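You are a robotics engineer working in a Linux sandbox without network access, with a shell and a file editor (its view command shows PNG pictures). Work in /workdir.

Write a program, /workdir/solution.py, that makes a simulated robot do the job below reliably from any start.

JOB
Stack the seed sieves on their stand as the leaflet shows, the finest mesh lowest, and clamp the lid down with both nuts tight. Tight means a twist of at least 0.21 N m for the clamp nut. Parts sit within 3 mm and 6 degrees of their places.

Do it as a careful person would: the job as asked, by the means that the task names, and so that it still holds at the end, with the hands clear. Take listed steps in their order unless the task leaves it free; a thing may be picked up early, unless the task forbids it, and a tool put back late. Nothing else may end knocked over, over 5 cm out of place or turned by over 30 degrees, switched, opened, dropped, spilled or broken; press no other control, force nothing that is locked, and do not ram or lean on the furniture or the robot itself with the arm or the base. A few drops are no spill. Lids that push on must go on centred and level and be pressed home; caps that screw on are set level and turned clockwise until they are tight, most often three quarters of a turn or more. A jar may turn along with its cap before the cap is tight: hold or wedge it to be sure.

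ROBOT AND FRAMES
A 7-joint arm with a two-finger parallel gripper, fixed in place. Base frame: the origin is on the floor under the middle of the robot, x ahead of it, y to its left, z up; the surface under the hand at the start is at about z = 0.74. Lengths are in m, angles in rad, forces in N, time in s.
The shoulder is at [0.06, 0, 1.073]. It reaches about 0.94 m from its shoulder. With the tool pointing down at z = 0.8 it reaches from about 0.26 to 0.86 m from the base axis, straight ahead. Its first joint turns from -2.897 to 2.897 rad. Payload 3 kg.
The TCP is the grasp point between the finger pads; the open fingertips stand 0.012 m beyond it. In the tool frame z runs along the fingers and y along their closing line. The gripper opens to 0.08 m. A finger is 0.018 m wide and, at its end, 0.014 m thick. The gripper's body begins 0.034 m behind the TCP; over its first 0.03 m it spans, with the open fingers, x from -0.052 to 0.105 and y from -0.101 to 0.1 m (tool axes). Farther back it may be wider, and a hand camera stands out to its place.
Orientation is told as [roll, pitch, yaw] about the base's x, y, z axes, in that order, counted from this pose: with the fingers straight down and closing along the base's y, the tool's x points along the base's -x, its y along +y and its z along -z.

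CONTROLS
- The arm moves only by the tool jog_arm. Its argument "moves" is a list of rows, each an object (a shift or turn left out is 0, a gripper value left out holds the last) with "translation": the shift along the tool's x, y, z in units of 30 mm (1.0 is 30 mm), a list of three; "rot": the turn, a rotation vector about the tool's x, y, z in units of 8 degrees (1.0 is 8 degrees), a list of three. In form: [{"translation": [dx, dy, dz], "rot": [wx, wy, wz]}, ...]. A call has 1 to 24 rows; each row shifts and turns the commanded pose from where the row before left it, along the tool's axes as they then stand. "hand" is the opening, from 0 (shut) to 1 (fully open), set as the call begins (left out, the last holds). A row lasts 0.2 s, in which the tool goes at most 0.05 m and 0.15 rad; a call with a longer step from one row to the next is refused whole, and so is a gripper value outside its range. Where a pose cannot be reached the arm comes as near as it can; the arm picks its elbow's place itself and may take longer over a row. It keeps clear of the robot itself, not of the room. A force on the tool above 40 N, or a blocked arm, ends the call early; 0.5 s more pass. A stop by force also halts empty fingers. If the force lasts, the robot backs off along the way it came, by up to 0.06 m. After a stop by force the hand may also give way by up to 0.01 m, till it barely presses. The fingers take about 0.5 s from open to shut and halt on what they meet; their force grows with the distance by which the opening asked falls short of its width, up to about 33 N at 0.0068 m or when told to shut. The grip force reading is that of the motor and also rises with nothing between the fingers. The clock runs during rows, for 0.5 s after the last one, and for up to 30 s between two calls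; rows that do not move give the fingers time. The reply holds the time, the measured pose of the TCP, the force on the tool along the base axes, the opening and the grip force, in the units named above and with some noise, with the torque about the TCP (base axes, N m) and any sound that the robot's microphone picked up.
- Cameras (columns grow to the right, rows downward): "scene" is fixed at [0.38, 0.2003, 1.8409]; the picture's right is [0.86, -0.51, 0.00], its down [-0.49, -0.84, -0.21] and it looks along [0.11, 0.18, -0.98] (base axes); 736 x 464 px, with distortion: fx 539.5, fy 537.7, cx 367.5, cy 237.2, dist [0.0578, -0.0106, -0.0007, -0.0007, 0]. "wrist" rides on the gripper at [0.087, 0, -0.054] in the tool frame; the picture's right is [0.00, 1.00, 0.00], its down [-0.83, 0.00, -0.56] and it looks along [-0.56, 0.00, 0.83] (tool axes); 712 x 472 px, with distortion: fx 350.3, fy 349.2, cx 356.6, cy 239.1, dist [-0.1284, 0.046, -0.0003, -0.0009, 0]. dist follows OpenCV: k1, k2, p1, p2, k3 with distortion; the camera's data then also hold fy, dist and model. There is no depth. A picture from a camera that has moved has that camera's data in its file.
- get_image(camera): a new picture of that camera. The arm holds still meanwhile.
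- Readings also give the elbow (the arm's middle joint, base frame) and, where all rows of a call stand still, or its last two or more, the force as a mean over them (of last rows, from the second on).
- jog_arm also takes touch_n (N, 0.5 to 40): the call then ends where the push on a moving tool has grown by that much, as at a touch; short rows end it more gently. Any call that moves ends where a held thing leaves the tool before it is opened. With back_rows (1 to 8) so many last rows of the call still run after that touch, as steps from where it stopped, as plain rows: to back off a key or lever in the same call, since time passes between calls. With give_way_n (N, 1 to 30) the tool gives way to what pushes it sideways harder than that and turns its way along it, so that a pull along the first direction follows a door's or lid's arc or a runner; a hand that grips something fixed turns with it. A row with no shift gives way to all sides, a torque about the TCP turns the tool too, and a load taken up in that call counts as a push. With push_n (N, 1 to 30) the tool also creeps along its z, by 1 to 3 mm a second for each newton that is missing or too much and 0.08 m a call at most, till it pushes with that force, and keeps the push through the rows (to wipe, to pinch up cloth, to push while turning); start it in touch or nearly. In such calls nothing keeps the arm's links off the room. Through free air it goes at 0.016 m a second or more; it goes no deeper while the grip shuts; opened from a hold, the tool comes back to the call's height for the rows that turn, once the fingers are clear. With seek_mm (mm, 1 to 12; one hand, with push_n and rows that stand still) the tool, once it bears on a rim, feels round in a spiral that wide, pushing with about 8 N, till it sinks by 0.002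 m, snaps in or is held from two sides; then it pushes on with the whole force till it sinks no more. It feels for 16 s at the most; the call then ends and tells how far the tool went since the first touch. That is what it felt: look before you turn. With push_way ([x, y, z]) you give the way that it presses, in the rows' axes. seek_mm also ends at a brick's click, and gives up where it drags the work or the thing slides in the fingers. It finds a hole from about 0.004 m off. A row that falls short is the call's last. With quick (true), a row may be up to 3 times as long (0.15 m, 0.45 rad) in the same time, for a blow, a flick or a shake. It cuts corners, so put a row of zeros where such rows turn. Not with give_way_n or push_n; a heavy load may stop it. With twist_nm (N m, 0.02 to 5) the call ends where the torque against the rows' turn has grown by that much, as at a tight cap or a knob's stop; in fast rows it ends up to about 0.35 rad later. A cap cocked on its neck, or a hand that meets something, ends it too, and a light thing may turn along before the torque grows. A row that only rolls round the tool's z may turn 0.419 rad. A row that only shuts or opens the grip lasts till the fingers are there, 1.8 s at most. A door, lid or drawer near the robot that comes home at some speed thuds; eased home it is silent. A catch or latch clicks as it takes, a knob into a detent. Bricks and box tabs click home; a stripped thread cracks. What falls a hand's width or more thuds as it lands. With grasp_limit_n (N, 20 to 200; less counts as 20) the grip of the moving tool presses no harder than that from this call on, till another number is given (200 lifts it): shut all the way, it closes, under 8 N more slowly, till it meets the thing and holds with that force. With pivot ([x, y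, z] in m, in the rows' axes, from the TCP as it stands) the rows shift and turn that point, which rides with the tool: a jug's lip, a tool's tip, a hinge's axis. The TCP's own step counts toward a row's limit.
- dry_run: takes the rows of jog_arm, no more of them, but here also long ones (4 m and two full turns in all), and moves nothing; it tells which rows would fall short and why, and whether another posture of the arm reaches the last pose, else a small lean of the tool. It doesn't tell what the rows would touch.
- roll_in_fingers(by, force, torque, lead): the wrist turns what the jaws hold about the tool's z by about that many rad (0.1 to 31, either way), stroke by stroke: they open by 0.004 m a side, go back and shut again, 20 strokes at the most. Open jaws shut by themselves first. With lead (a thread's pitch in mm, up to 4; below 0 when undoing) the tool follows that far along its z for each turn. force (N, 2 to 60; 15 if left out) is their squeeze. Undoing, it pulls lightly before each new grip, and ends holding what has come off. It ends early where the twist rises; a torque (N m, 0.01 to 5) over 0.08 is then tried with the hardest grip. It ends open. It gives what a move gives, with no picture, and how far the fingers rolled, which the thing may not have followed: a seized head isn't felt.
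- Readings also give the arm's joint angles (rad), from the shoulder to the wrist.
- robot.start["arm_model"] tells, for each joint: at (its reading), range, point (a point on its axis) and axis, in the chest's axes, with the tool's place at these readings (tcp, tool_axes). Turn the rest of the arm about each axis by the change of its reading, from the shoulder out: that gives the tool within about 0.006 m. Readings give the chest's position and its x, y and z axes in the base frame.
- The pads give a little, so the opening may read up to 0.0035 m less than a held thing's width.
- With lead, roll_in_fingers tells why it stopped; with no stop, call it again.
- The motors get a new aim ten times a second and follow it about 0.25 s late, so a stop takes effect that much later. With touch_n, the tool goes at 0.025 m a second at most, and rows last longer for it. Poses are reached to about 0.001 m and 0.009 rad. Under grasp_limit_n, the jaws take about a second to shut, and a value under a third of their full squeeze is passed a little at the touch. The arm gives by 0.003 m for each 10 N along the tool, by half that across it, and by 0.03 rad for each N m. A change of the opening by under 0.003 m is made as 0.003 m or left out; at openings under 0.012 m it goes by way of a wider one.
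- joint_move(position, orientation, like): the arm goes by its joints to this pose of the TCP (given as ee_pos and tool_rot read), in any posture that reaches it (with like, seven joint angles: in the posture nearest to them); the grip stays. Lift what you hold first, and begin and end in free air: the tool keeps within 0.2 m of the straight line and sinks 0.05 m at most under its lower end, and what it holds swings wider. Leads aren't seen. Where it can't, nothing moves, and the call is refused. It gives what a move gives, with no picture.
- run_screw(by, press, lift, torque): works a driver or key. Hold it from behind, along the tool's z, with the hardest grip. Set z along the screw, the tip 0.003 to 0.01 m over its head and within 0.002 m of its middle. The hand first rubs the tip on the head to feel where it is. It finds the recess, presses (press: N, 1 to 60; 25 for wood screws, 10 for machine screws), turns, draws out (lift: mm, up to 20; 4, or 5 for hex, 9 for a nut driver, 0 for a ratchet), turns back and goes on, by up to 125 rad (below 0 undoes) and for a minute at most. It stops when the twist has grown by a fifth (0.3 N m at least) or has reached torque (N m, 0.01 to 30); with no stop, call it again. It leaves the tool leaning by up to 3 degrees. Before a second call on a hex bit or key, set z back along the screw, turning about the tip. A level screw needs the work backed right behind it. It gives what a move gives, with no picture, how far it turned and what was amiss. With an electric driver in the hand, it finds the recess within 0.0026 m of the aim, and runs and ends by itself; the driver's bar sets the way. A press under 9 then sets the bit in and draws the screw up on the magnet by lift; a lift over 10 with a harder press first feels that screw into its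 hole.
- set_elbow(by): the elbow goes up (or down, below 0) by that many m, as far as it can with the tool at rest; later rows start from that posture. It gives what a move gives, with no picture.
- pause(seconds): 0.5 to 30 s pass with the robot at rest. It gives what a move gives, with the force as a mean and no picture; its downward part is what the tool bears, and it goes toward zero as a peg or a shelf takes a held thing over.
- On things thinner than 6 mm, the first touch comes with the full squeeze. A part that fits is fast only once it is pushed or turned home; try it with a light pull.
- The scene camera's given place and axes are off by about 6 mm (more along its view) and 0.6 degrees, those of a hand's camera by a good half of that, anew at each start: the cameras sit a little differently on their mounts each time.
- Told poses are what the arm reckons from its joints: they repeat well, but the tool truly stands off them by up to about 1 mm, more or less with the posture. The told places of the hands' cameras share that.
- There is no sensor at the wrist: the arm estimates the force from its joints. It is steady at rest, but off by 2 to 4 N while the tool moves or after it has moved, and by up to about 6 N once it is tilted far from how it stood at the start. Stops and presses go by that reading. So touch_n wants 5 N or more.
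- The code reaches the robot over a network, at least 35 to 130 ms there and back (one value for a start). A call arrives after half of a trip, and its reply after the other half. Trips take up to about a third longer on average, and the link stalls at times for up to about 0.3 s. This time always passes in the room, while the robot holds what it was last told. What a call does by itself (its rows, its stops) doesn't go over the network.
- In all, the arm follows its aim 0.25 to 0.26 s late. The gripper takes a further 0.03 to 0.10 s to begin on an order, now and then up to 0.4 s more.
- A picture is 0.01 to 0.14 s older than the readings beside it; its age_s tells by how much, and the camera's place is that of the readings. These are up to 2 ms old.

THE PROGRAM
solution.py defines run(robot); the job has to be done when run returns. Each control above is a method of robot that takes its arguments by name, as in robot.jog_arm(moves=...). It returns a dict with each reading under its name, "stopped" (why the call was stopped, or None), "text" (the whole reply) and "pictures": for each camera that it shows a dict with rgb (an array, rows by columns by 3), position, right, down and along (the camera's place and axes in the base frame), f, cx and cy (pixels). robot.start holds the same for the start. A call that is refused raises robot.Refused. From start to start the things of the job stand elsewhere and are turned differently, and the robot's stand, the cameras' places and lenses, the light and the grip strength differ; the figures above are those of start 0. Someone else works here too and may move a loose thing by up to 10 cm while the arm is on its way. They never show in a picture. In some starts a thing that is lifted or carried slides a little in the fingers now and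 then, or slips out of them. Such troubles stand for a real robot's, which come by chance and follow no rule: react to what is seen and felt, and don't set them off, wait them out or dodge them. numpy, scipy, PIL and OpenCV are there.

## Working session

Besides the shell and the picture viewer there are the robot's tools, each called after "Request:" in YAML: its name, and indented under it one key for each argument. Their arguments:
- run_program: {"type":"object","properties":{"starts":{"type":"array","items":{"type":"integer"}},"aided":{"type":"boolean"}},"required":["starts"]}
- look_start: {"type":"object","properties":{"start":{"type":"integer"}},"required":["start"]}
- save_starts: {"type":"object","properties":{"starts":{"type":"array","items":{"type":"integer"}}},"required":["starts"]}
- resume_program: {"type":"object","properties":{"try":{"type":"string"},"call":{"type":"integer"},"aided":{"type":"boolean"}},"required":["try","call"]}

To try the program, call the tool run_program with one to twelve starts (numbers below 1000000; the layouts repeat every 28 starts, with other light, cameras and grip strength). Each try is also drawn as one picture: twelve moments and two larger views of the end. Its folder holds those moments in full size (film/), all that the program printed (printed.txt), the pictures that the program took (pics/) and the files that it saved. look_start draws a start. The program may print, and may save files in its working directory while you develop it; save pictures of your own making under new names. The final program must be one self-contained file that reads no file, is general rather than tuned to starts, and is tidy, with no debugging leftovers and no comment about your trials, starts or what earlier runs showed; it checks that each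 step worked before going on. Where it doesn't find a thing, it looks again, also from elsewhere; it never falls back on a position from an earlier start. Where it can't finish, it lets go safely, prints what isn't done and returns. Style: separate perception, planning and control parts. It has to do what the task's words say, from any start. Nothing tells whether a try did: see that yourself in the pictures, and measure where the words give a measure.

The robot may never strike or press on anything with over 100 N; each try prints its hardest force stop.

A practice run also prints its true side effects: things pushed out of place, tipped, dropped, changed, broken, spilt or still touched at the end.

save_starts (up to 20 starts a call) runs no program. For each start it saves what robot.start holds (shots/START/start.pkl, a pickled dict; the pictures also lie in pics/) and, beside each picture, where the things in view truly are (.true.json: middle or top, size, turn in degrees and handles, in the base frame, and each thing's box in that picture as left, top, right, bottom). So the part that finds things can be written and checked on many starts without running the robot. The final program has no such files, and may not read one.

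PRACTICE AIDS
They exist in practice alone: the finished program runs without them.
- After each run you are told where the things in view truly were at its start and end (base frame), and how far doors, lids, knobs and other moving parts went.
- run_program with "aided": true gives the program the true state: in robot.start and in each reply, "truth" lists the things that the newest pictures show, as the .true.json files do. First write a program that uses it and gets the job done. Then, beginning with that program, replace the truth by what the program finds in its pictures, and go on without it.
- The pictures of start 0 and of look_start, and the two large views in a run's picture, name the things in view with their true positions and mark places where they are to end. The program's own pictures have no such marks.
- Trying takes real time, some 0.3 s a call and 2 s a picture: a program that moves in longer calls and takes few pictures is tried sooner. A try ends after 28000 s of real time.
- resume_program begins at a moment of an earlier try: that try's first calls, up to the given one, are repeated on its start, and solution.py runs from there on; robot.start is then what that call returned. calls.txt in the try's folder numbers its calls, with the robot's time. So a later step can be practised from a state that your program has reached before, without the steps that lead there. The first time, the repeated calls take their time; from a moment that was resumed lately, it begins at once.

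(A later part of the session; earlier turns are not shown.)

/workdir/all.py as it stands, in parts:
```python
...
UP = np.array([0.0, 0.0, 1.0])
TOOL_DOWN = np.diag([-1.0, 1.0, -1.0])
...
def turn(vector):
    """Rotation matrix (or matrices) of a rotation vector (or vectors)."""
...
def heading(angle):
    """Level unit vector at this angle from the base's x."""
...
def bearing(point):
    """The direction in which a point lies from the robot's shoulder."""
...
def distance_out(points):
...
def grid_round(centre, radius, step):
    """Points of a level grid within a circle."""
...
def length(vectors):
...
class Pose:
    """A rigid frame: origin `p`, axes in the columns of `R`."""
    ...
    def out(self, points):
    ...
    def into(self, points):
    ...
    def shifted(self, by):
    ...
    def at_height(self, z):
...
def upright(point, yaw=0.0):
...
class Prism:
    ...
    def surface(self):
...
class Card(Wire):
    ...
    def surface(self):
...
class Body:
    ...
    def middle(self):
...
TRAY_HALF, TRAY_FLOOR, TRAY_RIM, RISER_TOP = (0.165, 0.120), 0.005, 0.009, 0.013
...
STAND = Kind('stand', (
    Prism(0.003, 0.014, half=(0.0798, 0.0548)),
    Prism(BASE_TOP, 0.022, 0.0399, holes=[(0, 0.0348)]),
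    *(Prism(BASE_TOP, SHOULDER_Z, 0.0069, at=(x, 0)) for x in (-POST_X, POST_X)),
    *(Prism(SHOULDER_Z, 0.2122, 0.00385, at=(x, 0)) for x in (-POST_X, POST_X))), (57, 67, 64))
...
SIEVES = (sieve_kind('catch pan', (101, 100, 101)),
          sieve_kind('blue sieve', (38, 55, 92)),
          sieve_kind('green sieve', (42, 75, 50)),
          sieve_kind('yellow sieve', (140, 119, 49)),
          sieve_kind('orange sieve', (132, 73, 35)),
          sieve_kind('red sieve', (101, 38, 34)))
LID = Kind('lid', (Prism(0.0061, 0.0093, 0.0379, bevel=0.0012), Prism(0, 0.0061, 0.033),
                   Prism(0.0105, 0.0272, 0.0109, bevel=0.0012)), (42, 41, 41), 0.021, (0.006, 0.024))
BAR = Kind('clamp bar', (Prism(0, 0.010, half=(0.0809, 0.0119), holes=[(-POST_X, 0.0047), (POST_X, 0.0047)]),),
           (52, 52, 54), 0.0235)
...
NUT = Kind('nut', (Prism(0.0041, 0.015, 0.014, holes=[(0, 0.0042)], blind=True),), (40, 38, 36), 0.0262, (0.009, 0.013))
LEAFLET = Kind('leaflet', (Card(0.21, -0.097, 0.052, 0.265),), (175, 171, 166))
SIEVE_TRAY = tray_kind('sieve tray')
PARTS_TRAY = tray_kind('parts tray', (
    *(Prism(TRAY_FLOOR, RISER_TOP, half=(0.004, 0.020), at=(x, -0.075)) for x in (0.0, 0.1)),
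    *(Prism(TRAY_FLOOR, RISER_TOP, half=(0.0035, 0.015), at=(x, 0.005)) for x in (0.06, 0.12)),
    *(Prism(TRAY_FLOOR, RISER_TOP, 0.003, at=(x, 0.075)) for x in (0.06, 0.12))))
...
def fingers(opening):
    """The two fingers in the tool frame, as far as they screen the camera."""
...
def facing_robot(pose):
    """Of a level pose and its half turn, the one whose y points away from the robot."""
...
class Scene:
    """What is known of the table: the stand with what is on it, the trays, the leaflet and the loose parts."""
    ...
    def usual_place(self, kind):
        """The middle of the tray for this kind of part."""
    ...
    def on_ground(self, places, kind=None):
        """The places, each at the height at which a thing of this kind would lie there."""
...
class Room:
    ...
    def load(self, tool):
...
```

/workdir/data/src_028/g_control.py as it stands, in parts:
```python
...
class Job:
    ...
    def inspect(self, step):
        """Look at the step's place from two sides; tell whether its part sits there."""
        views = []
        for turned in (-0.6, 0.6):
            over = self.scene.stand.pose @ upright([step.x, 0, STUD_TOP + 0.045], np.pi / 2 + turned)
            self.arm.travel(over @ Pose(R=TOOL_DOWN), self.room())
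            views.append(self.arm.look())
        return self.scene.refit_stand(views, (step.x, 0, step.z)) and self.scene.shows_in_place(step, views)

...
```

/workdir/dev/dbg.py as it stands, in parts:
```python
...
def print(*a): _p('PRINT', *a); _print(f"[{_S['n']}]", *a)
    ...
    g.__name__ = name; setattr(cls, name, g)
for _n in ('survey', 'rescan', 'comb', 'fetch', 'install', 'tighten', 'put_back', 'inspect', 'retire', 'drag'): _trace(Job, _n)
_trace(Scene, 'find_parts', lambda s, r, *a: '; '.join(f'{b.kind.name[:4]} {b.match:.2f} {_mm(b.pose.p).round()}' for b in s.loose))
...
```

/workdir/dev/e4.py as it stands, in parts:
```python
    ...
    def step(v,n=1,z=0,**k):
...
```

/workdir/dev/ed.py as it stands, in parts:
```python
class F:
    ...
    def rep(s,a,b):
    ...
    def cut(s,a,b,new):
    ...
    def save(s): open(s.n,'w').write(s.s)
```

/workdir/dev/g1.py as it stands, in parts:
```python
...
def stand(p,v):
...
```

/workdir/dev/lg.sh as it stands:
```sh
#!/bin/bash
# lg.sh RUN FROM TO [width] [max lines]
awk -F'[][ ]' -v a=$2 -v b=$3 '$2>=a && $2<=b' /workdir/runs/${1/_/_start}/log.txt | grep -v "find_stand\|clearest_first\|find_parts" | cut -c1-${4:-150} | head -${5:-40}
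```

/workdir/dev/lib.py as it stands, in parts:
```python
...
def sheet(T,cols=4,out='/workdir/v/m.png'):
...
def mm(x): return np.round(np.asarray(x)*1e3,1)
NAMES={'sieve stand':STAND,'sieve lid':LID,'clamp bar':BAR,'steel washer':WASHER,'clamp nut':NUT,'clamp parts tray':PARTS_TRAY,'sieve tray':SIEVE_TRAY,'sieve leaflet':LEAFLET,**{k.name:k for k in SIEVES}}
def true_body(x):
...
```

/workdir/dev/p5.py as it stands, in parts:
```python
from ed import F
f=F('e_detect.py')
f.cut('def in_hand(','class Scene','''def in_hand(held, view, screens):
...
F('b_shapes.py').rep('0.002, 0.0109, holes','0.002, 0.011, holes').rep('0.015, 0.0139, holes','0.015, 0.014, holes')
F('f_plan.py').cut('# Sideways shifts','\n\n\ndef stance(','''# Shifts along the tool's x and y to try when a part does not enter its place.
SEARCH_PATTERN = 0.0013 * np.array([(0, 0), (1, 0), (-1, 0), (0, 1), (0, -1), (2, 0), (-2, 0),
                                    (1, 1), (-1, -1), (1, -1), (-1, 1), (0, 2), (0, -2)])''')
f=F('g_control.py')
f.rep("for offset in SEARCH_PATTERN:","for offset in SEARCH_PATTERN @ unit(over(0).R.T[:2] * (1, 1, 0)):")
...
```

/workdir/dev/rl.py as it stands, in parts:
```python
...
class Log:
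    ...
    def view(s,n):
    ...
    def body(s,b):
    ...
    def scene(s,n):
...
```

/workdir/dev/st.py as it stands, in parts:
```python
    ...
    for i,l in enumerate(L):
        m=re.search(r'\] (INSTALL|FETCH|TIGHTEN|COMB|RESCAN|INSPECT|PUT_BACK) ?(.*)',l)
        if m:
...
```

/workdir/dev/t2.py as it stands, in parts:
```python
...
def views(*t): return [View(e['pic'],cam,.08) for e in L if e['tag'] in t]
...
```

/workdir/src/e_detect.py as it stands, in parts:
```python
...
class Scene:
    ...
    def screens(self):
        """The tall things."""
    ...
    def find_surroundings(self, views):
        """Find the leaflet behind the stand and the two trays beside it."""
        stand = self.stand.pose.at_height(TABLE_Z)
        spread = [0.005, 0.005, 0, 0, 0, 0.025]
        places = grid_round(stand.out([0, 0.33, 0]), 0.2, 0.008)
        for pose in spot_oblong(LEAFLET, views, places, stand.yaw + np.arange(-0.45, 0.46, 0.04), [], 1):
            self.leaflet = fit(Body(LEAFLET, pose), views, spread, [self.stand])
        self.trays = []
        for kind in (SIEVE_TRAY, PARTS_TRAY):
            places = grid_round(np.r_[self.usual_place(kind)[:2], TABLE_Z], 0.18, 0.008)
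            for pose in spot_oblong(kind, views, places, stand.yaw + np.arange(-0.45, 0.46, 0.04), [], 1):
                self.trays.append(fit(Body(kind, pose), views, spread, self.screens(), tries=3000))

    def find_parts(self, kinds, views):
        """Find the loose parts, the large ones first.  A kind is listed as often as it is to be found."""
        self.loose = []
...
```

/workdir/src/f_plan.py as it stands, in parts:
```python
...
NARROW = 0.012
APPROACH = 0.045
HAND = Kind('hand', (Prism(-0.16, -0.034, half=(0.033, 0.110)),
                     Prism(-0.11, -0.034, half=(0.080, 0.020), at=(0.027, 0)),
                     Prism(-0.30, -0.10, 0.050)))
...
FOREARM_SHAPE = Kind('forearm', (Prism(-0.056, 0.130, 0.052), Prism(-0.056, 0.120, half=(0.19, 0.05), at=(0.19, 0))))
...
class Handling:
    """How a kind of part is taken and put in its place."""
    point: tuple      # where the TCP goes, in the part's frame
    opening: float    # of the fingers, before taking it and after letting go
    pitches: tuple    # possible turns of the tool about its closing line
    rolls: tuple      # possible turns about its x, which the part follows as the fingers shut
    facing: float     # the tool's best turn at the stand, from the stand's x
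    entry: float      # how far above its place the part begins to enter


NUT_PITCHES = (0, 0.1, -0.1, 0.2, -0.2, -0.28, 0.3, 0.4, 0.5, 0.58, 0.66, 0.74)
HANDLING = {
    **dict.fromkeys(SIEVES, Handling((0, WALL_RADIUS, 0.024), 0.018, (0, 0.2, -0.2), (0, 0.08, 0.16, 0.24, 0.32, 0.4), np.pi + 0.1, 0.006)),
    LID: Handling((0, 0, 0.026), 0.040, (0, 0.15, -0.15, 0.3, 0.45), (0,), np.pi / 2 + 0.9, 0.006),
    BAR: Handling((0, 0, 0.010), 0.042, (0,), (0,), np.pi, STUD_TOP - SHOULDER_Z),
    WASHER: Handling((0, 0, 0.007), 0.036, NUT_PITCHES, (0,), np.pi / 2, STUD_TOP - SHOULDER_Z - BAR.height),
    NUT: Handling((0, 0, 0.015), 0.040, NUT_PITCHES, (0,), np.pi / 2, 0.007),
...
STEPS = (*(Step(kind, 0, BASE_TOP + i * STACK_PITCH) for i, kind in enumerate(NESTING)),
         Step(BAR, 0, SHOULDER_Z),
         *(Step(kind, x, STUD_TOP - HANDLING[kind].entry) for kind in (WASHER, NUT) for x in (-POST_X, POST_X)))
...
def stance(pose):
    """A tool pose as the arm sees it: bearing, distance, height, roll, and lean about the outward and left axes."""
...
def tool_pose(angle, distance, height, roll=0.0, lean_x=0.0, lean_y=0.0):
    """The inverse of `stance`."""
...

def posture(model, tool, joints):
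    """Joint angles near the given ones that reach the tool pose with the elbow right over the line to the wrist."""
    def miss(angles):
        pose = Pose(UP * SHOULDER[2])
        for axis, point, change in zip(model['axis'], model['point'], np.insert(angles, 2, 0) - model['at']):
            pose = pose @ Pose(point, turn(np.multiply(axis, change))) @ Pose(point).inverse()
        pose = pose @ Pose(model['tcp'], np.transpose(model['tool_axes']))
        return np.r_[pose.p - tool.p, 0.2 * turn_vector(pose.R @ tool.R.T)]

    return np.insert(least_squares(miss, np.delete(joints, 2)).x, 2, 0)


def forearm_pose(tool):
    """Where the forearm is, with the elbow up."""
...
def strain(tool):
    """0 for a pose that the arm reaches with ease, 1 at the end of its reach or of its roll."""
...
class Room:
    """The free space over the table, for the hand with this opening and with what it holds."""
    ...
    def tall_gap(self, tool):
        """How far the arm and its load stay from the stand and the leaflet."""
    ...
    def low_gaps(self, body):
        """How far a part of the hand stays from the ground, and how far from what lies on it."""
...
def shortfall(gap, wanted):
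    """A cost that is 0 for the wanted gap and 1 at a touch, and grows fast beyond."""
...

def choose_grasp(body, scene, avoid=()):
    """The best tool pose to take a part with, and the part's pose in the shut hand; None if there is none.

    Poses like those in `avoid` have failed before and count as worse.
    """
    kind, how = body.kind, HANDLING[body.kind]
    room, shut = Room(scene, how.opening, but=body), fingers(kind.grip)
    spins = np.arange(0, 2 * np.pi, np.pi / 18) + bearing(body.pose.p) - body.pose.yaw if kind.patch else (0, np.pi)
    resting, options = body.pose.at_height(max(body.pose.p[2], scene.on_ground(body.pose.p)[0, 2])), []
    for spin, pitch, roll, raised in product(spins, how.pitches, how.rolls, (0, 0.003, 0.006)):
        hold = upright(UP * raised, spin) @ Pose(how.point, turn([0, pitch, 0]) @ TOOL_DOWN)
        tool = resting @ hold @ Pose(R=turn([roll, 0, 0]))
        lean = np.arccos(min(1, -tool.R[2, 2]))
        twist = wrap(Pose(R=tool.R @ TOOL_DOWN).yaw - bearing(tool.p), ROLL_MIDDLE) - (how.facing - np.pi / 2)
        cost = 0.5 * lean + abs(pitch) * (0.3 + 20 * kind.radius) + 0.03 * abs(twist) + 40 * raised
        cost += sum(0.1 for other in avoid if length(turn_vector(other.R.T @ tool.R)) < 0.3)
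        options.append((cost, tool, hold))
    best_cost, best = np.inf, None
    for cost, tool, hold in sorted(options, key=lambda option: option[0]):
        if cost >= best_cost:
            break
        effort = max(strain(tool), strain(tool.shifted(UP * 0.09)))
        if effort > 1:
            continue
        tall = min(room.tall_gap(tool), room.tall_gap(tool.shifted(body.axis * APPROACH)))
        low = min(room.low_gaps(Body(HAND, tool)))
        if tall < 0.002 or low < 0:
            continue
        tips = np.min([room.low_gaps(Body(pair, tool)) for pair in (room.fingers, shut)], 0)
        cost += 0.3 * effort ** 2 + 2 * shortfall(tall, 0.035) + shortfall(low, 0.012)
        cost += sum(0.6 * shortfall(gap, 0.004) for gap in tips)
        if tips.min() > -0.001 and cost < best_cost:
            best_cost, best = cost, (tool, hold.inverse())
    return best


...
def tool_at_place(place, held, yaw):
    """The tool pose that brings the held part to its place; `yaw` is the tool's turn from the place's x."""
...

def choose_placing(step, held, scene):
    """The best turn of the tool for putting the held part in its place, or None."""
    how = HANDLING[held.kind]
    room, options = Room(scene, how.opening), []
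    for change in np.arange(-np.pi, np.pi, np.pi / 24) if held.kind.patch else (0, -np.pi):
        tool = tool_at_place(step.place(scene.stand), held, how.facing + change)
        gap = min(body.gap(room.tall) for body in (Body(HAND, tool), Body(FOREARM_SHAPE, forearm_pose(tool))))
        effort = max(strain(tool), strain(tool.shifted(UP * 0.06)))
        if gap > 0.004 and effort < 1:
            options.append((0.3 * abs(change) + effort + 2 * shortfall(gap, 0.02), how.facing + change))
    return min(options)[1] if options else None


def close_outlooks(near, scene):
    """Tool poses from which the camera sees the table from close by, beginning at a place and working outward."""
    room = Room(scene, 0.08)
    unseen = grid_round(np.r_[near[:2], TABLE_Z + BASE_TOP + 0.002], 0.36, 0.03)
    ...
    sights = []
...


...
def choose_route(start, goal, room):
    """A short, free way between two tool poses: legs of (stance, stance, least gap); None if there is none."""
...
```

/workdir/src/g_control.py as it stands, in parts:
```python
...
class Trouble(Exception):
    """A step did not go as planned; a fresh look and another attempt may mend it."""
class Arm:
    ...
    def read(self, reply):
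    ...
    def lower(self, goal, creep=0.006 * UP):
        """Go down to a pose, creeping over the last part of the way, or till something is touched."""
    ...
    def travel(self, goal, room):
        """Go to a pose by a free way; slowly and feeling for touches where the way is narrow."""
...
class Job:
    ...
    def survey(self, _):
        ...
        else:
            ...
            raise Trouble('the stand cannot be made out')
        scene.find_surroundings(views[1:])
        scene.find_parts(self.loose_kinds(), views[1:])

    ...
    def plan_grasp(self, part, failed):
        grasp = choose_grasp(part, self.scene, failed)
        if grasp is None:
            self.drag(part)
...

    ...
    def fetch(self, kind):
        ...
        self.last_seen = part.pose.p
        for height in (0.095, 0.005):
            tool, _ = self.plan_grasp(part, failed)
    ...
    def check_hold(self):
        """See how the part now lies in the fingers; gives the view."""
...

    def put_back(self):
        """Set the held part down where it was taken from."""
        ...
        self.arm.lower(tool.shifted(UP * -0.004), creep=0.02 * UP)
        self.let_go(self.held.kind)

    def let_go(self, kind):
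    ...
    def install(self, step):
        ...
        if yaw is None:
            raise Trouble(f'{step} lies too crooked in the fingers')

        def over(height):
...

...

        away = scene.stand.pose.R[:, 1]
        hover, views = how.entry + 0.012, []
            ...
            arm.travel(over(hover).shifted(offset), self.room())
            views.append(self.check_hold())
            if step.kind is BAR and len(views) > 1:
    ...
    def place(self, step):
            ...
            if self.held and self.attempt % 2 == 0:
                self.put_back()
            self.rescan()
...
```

```bash
cd /workdir/dev && cat load.py | head -30; ls ../shots/20 ../shots/20/pics; cat > lay.py <<'E'
from lib import *
import json
def layout(n):
    T=[]
    for f in glob.glob(f'/workdir/shots/{n}/**/*.true.json',recursive=True):
        t=json.load(open(f)); t=t['things'] if isinstance(t,dict) else t
        for x in t:
            if x['name'] in NAMES and not any(y['name']==x['name'] and y['centre']==x['centre'] for y in T): T.append(x)
    sc=Scene()
    for x in T:
        b=true_body(x); b.pose=facing_robot(b.pose)
        if b.kind is STAND: sc.stand=b
        elif b.kind is LEAFLET: sc.leaflet=b
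        elif b.kind in (SIEVE_TRAY,PARTS_TRAY): sc.trays.append(b)
        else: sc.loose.append(b)
    return sc
if __name__=='__main__':
  for n in range(28):
    sc=layout(n); print(n,len(sc.loose),len(sc.trays),bool(sc.leaflet),'stand %.2f'%distance_out(sc.stand.pose.p),[(b.kind.name[:4],round(float(distance_out(b.pose.p)),3),b.tilt) for b in sc.loose if distance_out(b.pose.p)>.81])
E
python3 lay.py
```

```text
import json,glob,cv2,numpy as np
def pic(f):
    d=json.load(open(f[:-4]+'.json')); d['rgb']=np.ascontiguousarray(cv2.imread(f)[...,::-1]); d['file']=f; return d
def pics(d): return [pic(f) for f in sorted(glob.glob(d+'/pics/*_wrist.png'),key=lambda f:int(f.split('/')[-1].split('_')[0]))]
SURVEYS=sorted(glob.glob('/workdir/data/011_*'),key=lambda s:int(s.split('start')[1]))
def truths(d):
    T=json.load(open(d+'/truth.json')); o={}
    for t in T:
        for x in (t['things'] if isinstance(t,dict) else t): o[x['name'],tuple(np.round(x['centre'],2))]=x
    return list(o.values())
../shots/20:
pics
start.pkl

../shots/20/pics:
000_scene.json
000_scene.png
000_scene.true.json
000_wrist.json
000_wrist.png
000_wrist.true.json
0 12 1 False stand 0.61 [('oran', 0.839, 0)]
1 12 1 False stand 0.61 [('oran', 0.853, 0), ('nut', 0.854, 0)]
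2 12 2 True stand 0.57 [('nut', 0.82, 19)]
3 12 0 False stand 0.63 [('oran', 0.842, 0)]
4 12 1 False stand 0.47 [('nut', 0.838, 0)]
5 12 0 False stand 0.60 [('oran', 0.817, 0)]
6 12 1 True stand 0.47 [('nut', 0.834, 0)]
7 12 1 False stand 0.51 []
8 12 0 False stand 0.58 [('oran', 0.852, 0)]
9 12 0 False stand 0.52 [('nut', 0.814, 0)]
10 12 1 False stand 0.63 [('oran', 0.819, 0), ('nut', 0.818, 19)]
11 12 1 False stand 0.53 [('oran', 0.817, 0)]
12 12 1 False stand 0.49 []
13 12 1 False stand 0.53 [('nut', 0.825, 17)]
14 10 0 False stand 0.58 [('oran', 0.816, 0), ('nut', 0.822, 0)]
15 12 1 False stand 0.55 []
16 12 0 False stand 0.58 [('oran', 0.833, 0), ('nut', 0.851, 0)]
17 12 0 False stand 0.62 [('oran', 0.838, 0), ('nut', 0.816, 18)]
18 12 1 False stand 0.53 []
19 12 1 False stand 0.50 []
20 12 0 False stand 0.56 [('nut', 0.883, 0)]
21 12 0 False stand 0.64 [('nut', 0.855, 0), ('nut', 0.868, 0)]
22 12 1 False stand 0.53 []
23 12 1 False stand 0.54 []
24 12 1 False stand 0.49 [('nut', 0.875, 20)]
25 12 1 False stand 0.55 []
26 12 1 False stand 0.60 [('oran', 0.839, 3)]
27 12 0 False stand 0.51 []
```

```bash
cd /workdir/dev && python3 -c "
from rl import *
A=Log('030_76');B=Log('030_80');D=Log('030_77')
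print(list(A.d['views'])[:6],list(B.d['views'])[:6])
V=[A.view(list(A.d['views'])[1]),A.view(382),B.view(list(B.d['views'])[1]),D.view(list(D.d['views'])[1])]
sheet([v.rgb[...,::-1] for v in V],2)"
```

```text
[1, 5, 8, 11, 13, 17] [1, 4, 6, 9, 11, 16]
```

View /workdir/v/m.png

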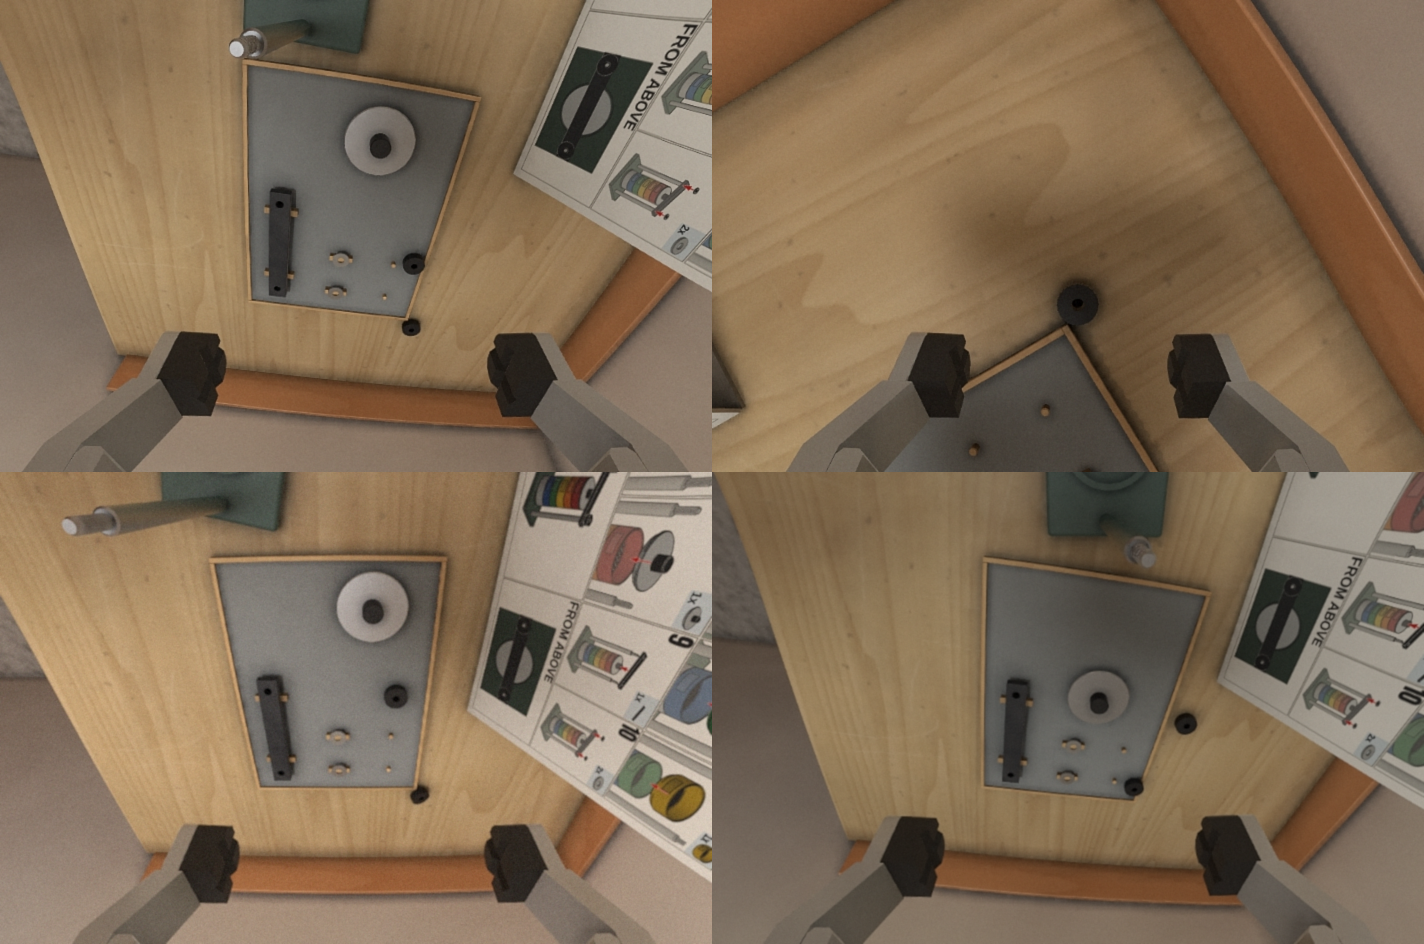

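```bash
cd /workdir/dev && ./lg.sh 030_88 103 110 150 10; ./lg.sh 030_88 396 440 150 24 | grep -v PRINT; cat ../src/a_geometry.py | sed -n 20,118p
```

```text
[103 190s]   f43 track_part yellow sieve m0.64 d[-0.3  0.3  0.3] r[-2. 15. -0.] ERR [-0.6  1.  -0.7] tilt 1|0
[103 190s]     match_in 0.64
[103 190s]   grasp (array([ 0.66 ,  0.541,  0.769,  0.465, -0.   ,  0.015]), 'z', 24.0)
[105 192s]   f44 track_part yellow sieve m0.60 d[-0.1 -0.  -0.2] r[ 2. -1. -0.] ERR [-0.7  0.9 -0.9] tilt 1|0
[105 192s]     match_in 0.57
[105 192s]   grasp (array([0.66 , 0.541, 0.769, 0.465, 0.   , 0.012]), 'z', 24.0)
[109 198s]   feel: before [-0.   0.6  0.4] end-goal [ 0.2  0.3 -0.2] [-0. -1.  1.] j3 0.026 False
[110 200s] jog_arm [487.6 332.  769.1] w 0.0 F [0.2, 0.8, -0.2] 
[110 200s] TROUBLE the fingers did not shut on the yellow sieve
[110 200s] PRINT Attempt 1 to place the yellow sieve: the fingers did not shut on the yellow sieve.
[396 768s]   f140 shows_in_place nut m0.52 d[0.3 0.6 1.2] r[ 4. -0.  0.] ERR [-0.5  0.7  0.8] tilt 0|0
[396 768s]   shows_in_place True
[396 768s] FETCH nut
[396 768s]   grasp (array([-0.211,  0.726,  0.759,  0.35 , -0.006,  0.058]), 'z', 18.0)
[404 782s]   f141 track_part nut m0.70 d[ 0.2 -1.   0.3] r[-12.  -5.   0.] ERR [-0.2  0.7 -0.8] tilt 19|18
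[404 782s]     match_in 0.7
[404 782s]   grasp (array([-0.212,  0.726,  0.759,  0.354, -0.016,  0.052]), 'z', 18.0)
[406 784s]   f142 track_part nut m0.67 d[ 0.1 -0.2  0. ] r[ -2. -11.  -0.] ERR [-0.2  0.5 -0.7] tilt 19|18
[406 784s]     match_in 0.65
[406 784s]   grasp (array([-0.212,  0.726,  0.759,  0.354, -0.016,  0.041]), 'z', 18.0)
[410 790s]   feel: before [-0.3 -0.2  0.2] end-goal [ 0.  -0.3  0.2] [ 1.  2. -3.] j3 -0.007 False
[411 792s] jog_arm [ 770.1 -153.2  759.5] w 25.5 F [0.2, -0.3, 1.4] 
[412 794s] jog_arm [ 770.3 -153.5  805.8] w 0.0 F [1.9, 2.1, -0.2] stopped in row 7: the held thing left the tool; the commanded pose is now the measu
[413 794s] TROUBLE the nut has left the fingers
[416 798s] RESCAN
[426 813s] FETCH nut
[426 813s]   grasp (array([-0.183,  0.72 ,  0.758,  0.173,  0.048, -0.313]), 'z', 18.0)
[430 827s]   f147 track_part nut m0.35 d[-2.8 -1.3  0.9] r[ 112. -217.   -0.] ERR [ 1.1  1.6 -4.1] tilt 37|90
[430 827s]     match_in 0.35
[430 827s]   grasp None
[430 827s] DRAG 
[431 832s] jog_arm [ 749.8 -130.6  894.5] w 0.0 F [1.5, -0.2, 0.6] 

UP = np.array([0.0, 0.0, 1.0])
TOOL_DOWN = np.diag([-1.0, 1.0, -1.0])
SHOULDER = np.array([0.06, 0.0, 1.073])


def turn(vector):
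    """Rotation matrix (or matrices) of a rotation vector (or vectors)."""
    return Rotation.from_rotvec(vector).as_matrix()


def turn_vector(matrix):
    return Rotation.from_matrix(matrix).as_rotvec()


def heading(angle):
    """Level unit vector at this angle from the base's x."""
    return np.array([np.cos(angle), np.sin(angle), 0.0])


def bearing(point):
    """The direction in which a point lies from the robot's shoulder."""
    return np.arctan2(point[1] - SHOULDER[1], point[0] - SHOULDER[0])


def distance_out(points):
    return length((points - SHOULDER)[..., :2])


def grid_round(centre, radius, step):
    """Points of a level grid within a circle."""
    ticks = np.arange(-np.floor(radius / step), radius / step + 1e-9) * step
    offsets = np.stack(np.meshgrid(ticks, ticks, [0.0]), -1).reshape(-1, 3)
    return centre + offsets[length(offsets) <= radius + 1e-9]


def wrap(angle, middle=0.0, period=2 * np.pi):
    """The same angle, within half a period of `middle`."""
    return (angle - middle + period / 2) % period - period / 2 + middle


def length(vectors):
    return np.linalg.norm(vectors, axis=-1)


def unit(vectors):
    return vectors / np.maximum(length(vectors), 1e-12)[..., None]


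def swing(start, end):
    """Rotation vector of the shortest turn from one unit vector to another."""
    axis = np.cross(start, end)
    return unit(axis) * np.arctan2(length(axis), start @ end)


class Pose:
    """A rigid frame: origin `p`, axes in the columns of `R`."""

    def __init__(self, p=(0, 0, 0), R=np.eye(3)):
        self.p, self.R = np.array(p, float), np.array(R, float)

    def __matmul__(self, other):
        return Pose(self.out(other.p), self.R @ other.R)

    def inverse(self):
        return Pose(-self.p @ self.R, self.R.T)

    def out(self, points):
        return np.asarray(points) @ self.R.T + self.p

    def into(self, points):
        return (np.asarray(points) - self.p) @ self.R

    def shifted(self, by):
        return Pose(self.p + by, self.R)

    def at_height(self, z):
        return Pose([*self.p[:2], z], self.R)

    def towards(self, other, share):
        return Pose(self.p + share * (other.p - self.p), self.R @ turn(share * turn_vector(self.R.T @ other.R)))

    def apart(self, other):
        """One figure for how far two poses differ: a radian counts as 0.1 m."""
        return length(other.p - self.p) + 0.1 * length(turn_vector(self.R.T @ other.R))

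    @property
    def yaw(self):
        return np.arctan2(self.R[1, 0], self.R[0, 0])

    @property
    def tilt(self):
        return np.arccos(np.clip(self.R[2, 2], -1, 1))


def upright(point, yaw=0.0):
    return Pose(point, turn(UP * yaw))
```

```bash
cd /workdir/dev && python3 - <<'E'
from ed import *
f=F('f_plan.py')
f.rep('''    entry: float      # how far above its place the part begins to enter
''','''    entry: float      # how far above its place the part begins to enter
    shorts: tuple = (0,)   # by how much a pitched tool may stop short of the point

    def stretched(self):
        """The same for a part at the very end of the arm's reach."""
        return replace(self, pitches=(0.3, 0.45, 0.6, 0.7, 0.8, 0.9, 1.0), rolls=(0, 0.15, -0.15, 0.3, -0.3), shorts=(0.004, 0.007))
''')
f.cut('def choose_grasp(','''        lean = np.arccos(min''','''def choose_grasp(body, how, scene, avoid):
    """The best tool pose to take a part with, and the part's pose in the shut hand; None if there is none.

    Poses like those in `avoid` have failed before and count as worse.
    """
    kind = body.kind
    room, shut = Room(scene, how.opening, but=body), fingers(kind.grip)
    spins = np.arange(0, 2 * np.pi, np.pi / 18) + bearing(body.pose.p) - body.pose.yaw if kind.patch else (0, np.pi)
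    resting, options = body.pose.at_height(max(body.pose.p[2], scene.on_ground(body.pose.p)[0, 2])), []
    for spin, pitch, roll, short, raised in product(spins, how.pitches, how.rolls, how.shorts, (0, 0.003, 0.006)):
        hold = upright(UP * raised, spin) @ Pose(how.point, turn([0, pitch, 0]) @ TOOL_DOWN).shifted((short, 0, 0))
        tool = resting @ hold @ Pose(R=turn([roll, 0, 0]))
''')
f.rep("        lean = np.arccos(min(1, -tool.R[2, 2]))\n","")
f.rep("cost = 0.5 * lean + abs(pitch) * (0.3 + 20 * kind.radius) + 0.03 * abs(twist) + 40 * raised","cost = 0.5 * lean_of(tool) + abs(pitch) * (0.3 + 20 * kind.radius) + 0.03 * abs(twist) + 40 * raised + 20 * short")
f.rep('''        effort = max(strain(tool), strain(tool.shifted(UP * 0.09)))
        if effort > 1:
            continue
        tall = min(room.tall_gap(tool), room.tall_gap(tool.shifted(body.axis * APPROACH)))
        low = min(room.low_gaps(Body(HAND, tool)))
        if tall < 0.002 or low < 0:
''','''        before = tool.shifted(body.axis * APPROACH)
        if strain(tool) > 1 or strain(before) > 1 or strain(before.shifted(UP * FIRST_LOOK)) > 1:
            continue
        tall = min(room.tall_gap(tool), room.tall_gap(before))
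        low = min(room.low_gaps(Body(HAND, tool)))
        if tall < 0.002 or low < 0 or Body(HAND, tool).gap(body.surface) < 0.002:
''')
f.rep("0.3 * effort ** 2 + 2 * shortfall(tall","0.3 * strain(tool) ** 2 + 2 * shortfall(tall")
f.rep("APPROACH = 0.045\n","APPROACH, FIRST_LOOK = 0.045, 0.095\n")
f.rep('''def posture(''','''def lean_of(tool):
    return np.pi - tool.tilt


def posture(''')
f.cut('def choose_placing(','def close_outlooks','''def pauses(kind, tool, stand):
    """The tool poses from which to look on the way to this one at a place: one aside of it, and one right above."""
    away = stand.pose.R[:, 1]
    aside = {BAR: 0.05 * UP - 0.045 * away, LID: 0.03 * UP, **dict.fromkeys(SIEVES, -0.09 * away)}
    above = tool.shifted(UP * (HANDLING[kind].entry + 0.012))
    return above.shifted(aside.get(kind, 0.02 * UP - 0.05 * tool.R[:, 0] * (1, 1, 0))), above


def choose_placing(step, held, scene):
    """The best turn of the tool for putting the held part in its place, or None."""
    how = HANDLING[held.kind]
    room, options = Room(scene, how.opening), []
    for change in np.arange(-np.pi, np.pi, np.pi / 24) if held.kind.patch else (0, -np.pi):
        tool = tool_at_place(step.place(scene.stand), held, how.facing + change)
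        aside, above = pauses(held.kind, tool, scene.stand)
        gap = min(body.gap(room.tall) for body in (Body(HAND, tool), Body(FOREARM_SHAPE, forearm_pose(tool))))
        effort = max(strain(pose) for pose in (tool, aside, above.shifted(UP * 0.04)))
        if gap > 0.004 and effort < 0.8 and lean_of(tool) < 0.55 and room.tall_gap(aside) > 0.002:
            options.append((0.3 * abs(change) + effort + 2 * shortfall(gap, 0.02), how.facing + change))
    return min(options)[1] if options else None


def choose_parking(held, taken, scene):
    """A tool pose, leaning like the one the held part was taken with, that sets it down in the open within easy reach."""
    room = Room(scene, HANDLING[held.kind].opening, held)
    options = []
    for place in scene.on_ground(grid_round(scene.usual_place(held.kind), 0.24, 0.02)):
        tool = tool_pose(bearing(place), *stance(taken)[1:])
        part = Body(held.kind, tool @ held.pose)
        tool = tool.shifted(place - (*part.middle[:2], part.surface[:, 2].min()))
        crowded = sum(shortfall(body.gap(room.low), 0.03) for body in (*room.load(tool), Body(room.fingers, tool)))
        cost = crowded + shortfall(Body(HAND, tool).gap(room.low), 0.01) + shortfall(room.tall_gap(tool), 0.05)
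        cost += strain(tool) + 0.5 * length(place - scene.usual_place(held.kind)) + 2 * max(0, distance_out(place) - 0.72)
        options.append((cost, tool))
    return min(options, key=lambda option: option[0])[1]


''')
g=F('g_control.py')
g.rep('''        grasp = choose_grasp(part, self.scene, failed)
''','''        how = HANDLING[part.kind]
        grasp = choose_grasp(part, how, self.scene, failed) or choose_grasp(part, how.stretched(), self.scene, failed)
''')
g.rep("for height in (0.095, 0.005):","for height in (FIRST_LOOK, 0.005):")
g.cut('    def put_back(self):','        self.let_go(self.held.kind)','''    def park(self):
        """Set the held part down where it is easily taken again."""
        tool = choose_parking(self.held, self.grasps[-1], self.scene)
        self.last_seen = (tool @ self.held.pose).p
        self.arm.travel(tool.shifted(UP * 0.05), self.room())
        self.arm.lower(tool.shifted(UP * -0.004), creep=0.02 * UP)
''')
g.s=g.s.replace('self.put_back()','self.park()'); g.save()
g.rep('''            raise Trouble(f'{step} lies too crooked in the fingers')''','''            self.park()
            raise Trouble(f'{step} had to be set down for a straighter grip')''')
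g.cut('''        away = scene.stand.pose.R[:, 1]''','''            views.append(self.check_hold())''','''        views = []
        for pause in range(2):
            arm.travel(pauses(step.kind, over(0), scene.stand)[pause], self.room())
''')
s=open('dbg.py').read().replace("'put_back'","'park'"); open('dbg.py','w').write(s)
s=open('st.py').read().replace("PUT_BACK","PARK"); open('st.py','w').write(s)
E
cat > t22.py <<'E'
from rl import *
import re
rng=np.random.default_rng(0)
def plan(b,sc,step,verbose=True):
    t=time.time(); how=HANDLING[b.kind]; g=choose_grasp(b,how,sc,[]); tier=1
    if not g: g=choose_grasp(b,how.stretched(),sc,[]); tier=2
    if not g: return 'NONE'
    tool,hold=g; held=Body(b.kind,hold); room=Room(sc,.06,but=b); before=tool.shifted(b.axis*APPROACH)
    ok=[choose_route(tool_pose(bearing(sc.stand.pose.p),.5,1.06),before.shifted(UP*FIRST_LOOK),room) is not None, choose_route(before.shifted(UP*FIRST_LOOK),before,room) is not None]
    sc2=copy(sc); sc2.loose=[x for x in sc.loose if x is not b]
    y=choose_placing(step,held,sc2); room=Room(sc2,b.kind.grip,held)
    goal=choose_parking(held,tool,sc2).shifted(UP*.05) if y is None else pauses(b.kind,tool_at_place(step.place(sc.stand),held,y),sc.stand)[0]
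    ok.append(choose_route(tool.shifted(UP*.05),goal,room) is not None)
    if not verbose and tier==1 and all(ok) and y is not None: return ''
    return f"t{tier} st{stance(tool).round(2)} s{strain(tool):.2f} mid{mm(held.pose.out(UP*.0095))} {'park'+str(mm(sc.trays[-1].pose.into(goal.p)).round()) if y is None else 'place'} {'' if all(ok) else ok} {time.time()-t:.0f}s"
if __name__=='__main__':
  for run,n,extra in (('030_76',382,None),('030_77',470,None),('030_80',365,([.758,-.528,.750],))):
    L=Log(run); sc=L.scene(n)
    for k in range(5):
        if extra:
            way=heading(rng.uniform(-1.6,-.3)); R=turn(np.cross(UP,way)*.35); b=Body(NUT,Pose(extra[0]-R[:,2]*.0075,R))
        else: b=L.body([f for f in L.fits if f['n']==n and f['who']=='track_part'][0]['end'])
        b.pose=Pose(b.pose.p+rng.normal(0,.001,3),turn(rng.normal(0,.04,3))@b.pose.R); sc.loose=[b]
        print(run,plan(b,sc,STEPS[-1]))
E
python3 t22.py
```

```text
030_76 t1 st[ 0.11  0.88  0.76  3.12  0.04 -0.65] s0.96 mid[-7.8  0.   8.5] park[246. -85.  68.]  1s
030_76 t2 st[ 0.11  0.88  0.76  3.14  0.   -0.61] s0.96 mid[-4.3 -0.  11.4] park[ 246. -115.   68.]  4s
030_76 t1 st[ 0.11  0.88  0.76  2.96 -0.11 -0.64] s0.90 mid[-7.8  0.   8.5] park[246. -84.  68.]  1s
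030_76 t1 st[ 0.11  0.88  0.76  2.93 -0.04 -0.65] s0.99 mid[-7.8  0.   8.5] park[246. -85.  69.]  1s
030_76 t2 st[ 0.11  0.88  0.76  3.14  0.01 -0.61] s0.79 mid[-2.1 -0.  13.3] park[ 244. -117.   69.]  4s
030_77 t1 st[ 0.07  0.87  0.77  2.96 -0.09 -0.59] s0.22 mid[-6.3  0.   9.6] park[  5. -15.  72.]  2s
030_77 t1 st[ 0.07  0.87  0.77  2.95 -0.04 -0.57] s0.22 mid[-5.5  0.  10.1] place  1s
030_77 t1 st[ 0.07  0.87  0.77  2.98 -0.15 -0.69] s0.12 mid[-7.8  0.   8.5] park[233.   4.  68.]  1s
030_77 t1 st[ 0.07  0.87  0.77  2.63 -0.39 -0.59] s0.65 mid[-7.1  0.   9.1] park[-1. 13. 73.]  1s
030_77 t1 st[ 0.07  0.87  0.77  2.96 -0.06 -0.46] s0.73 mid[-4.5  0.  10.6] place  1s
030_80 t2 st[-0.65  0.87  0.76  3.02 -0.07 -0.56] s0.55 mid[0.  0.  8.9] park[ 226. -163.   67.]  3s
030_80 t2 st[-0.65  0.87  0.76  3.11  0.07 -0.63] s0.56 mid[-3.4 -0.  10.5] park[ 229. -124.   70.]  3s
030_80 t2 st[-0.65  0.87  0.76  3.09  0.02 -0.55] s0.68 mid[-2.3  0.  10.8] park[ 207. -183.   70.]  3s
030_80 t2 st[-0.65  0.87  0.76  3.21  0.04 -0.54] s0.71 mid[-1.2 -0.  10.9] park[ 206. -184.   69.]  3s
030_80 t2 st[-0.65  0.87  0.76  3.12 -0.02 -0.53] s0.82 mid[ 0.9 -0.   8.9] park[ 205. -184.   66.]  3s
```

```bash
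cd /workdir/dev && python3 - <<'E'
from ed import *
f=F('f_plan.py')
f.rep("that sets it down in the open within easy reach.","that sets it down on a free spot of a tray.")
f.rep('''    room = Room(scene, HANDLING[held.kind].opening, held)
    options = []
    for place in scene.on_ground(grid_round(scene.usual_place(held.kind), 0.24, 0.02)):
''','''    room, options = Room(scene, HANDLING[held.kind].opening, held), []
    floor = list(product(np.arange(-0.12, 0.121, 0.015), np.arange(-0.075, 0.076, 0.015), [TRAY_FLOOR]))
    for place in np.vstack([tray.pose.out(floor) for tray in scene.trays]):
''')
f.rep("        cost += strain(tool) + 0.5 * length(place - scene.usual_place(held.kind)) + 2 * max(0, distance_out(place) - 0.72)\n        options.append((cost, tool))","        options.append((cost + strain(tool) + 0.3 * length(tool.p - taken.p) + 2 * max(0, distance_out(place) - 0.72), tool))")
f.rep("crowded = sum(shortfall(body.gap(room.low), 0.03) for body in (*room.load(tool), Body(room.fingers, tool)))\n        cost = crowded + shortfall(Body(HAND, tool).gap(room.low), 0.01) + shortfall(room.tall_gap(tool), 0.05)",
"gaps = [body.gap(room.low) for body in (*room.load(tool), Body(room.fingers, tool), Body(HAND, tool))]\n        cost = sum(map(shortfall, (*gaps, room.tall_gap(tool)), (0.03, 0.02, 0.01, 0.05))) + 10 * (min(gaps) < 0.002)")
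e=F('e_detect.py')
g=F('g_control.py')
g.rep('''        scene.find_surroundings(views[1:])
''','''        if not scene.find_surroundings(views[1:]):
            raise Trouble('the leaflet or a tray cannot be made out')
''')
e.rep('"""Find the leaflet behind the stand and the two trays beside it."""','"""Find the leaflet behind the stand and the two trays beside it; tell whether all were found."""')
e.rep('''self.screens(), tries=3000))

    def find_parts''','''self.screens(), tries=3000))
        return self.leaflet is not None and len(self.trays) == 2

    def find_parts''')
E
sed -i 's/sc.trays\[-1\].pose.into(goal.p)/sc.stand.pose.into(goal.p)/' t22.py; python3 t22.py | awk 'NR%2'; cd ..; ./mkd.sh 10 13 0 0 5
```

```text
030_76 t1 st[ 0.11  0.88  0.76  3.12  0.04 -0.65] s0.96 mid[-7.8  0.   8.5] park[-318.  109.   74.]  1s
030_76 t1 st[ 0.11  0.88  0.76  2.96 -0.11 -0.64] s0.90 mid[-7.8  0.   8.5] park[-274.  126.   74.]  1s
030_76 t2 st[ 0.11  0.88  0.76  3.14  0.01 -0.61] s0.79 mid[-2.1 -0.  13.3] park[-256.  105.   75.]  4s
030_77 t1 st[ 0.07  0.87  0.77  2.95 -0.04 -0.57] s0.22 mid[-5.5  0.  10.1] place  1s
030_77 t1 st[ 0.07  0.87  0.77  2.63 -0.39 -0.59] s0.65 mid[-7.1  0.   9.1] park[291. -28.  75.]  1s
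030_80 t2 st[-0.65  0.87  0.76  3.02 -0.07 -0.56] s0.55 mid[0.  0.  8.9] park[-385.   67.   73.]  3s
030_80 t2 st[-0.65  0.87  0.76  3.09  0.02 -0.55] s0.68 mid[-2.3  0.  10.8] park[-356.   75.   76.]  4s
030_80 t2 st[-0.65  0.87  0.76  3.12 -0.02 -0.53] s0.82 mid[ 0.9 -0.   8.9] park[-326.   80.   72.]  3s
1807 solution.py
```

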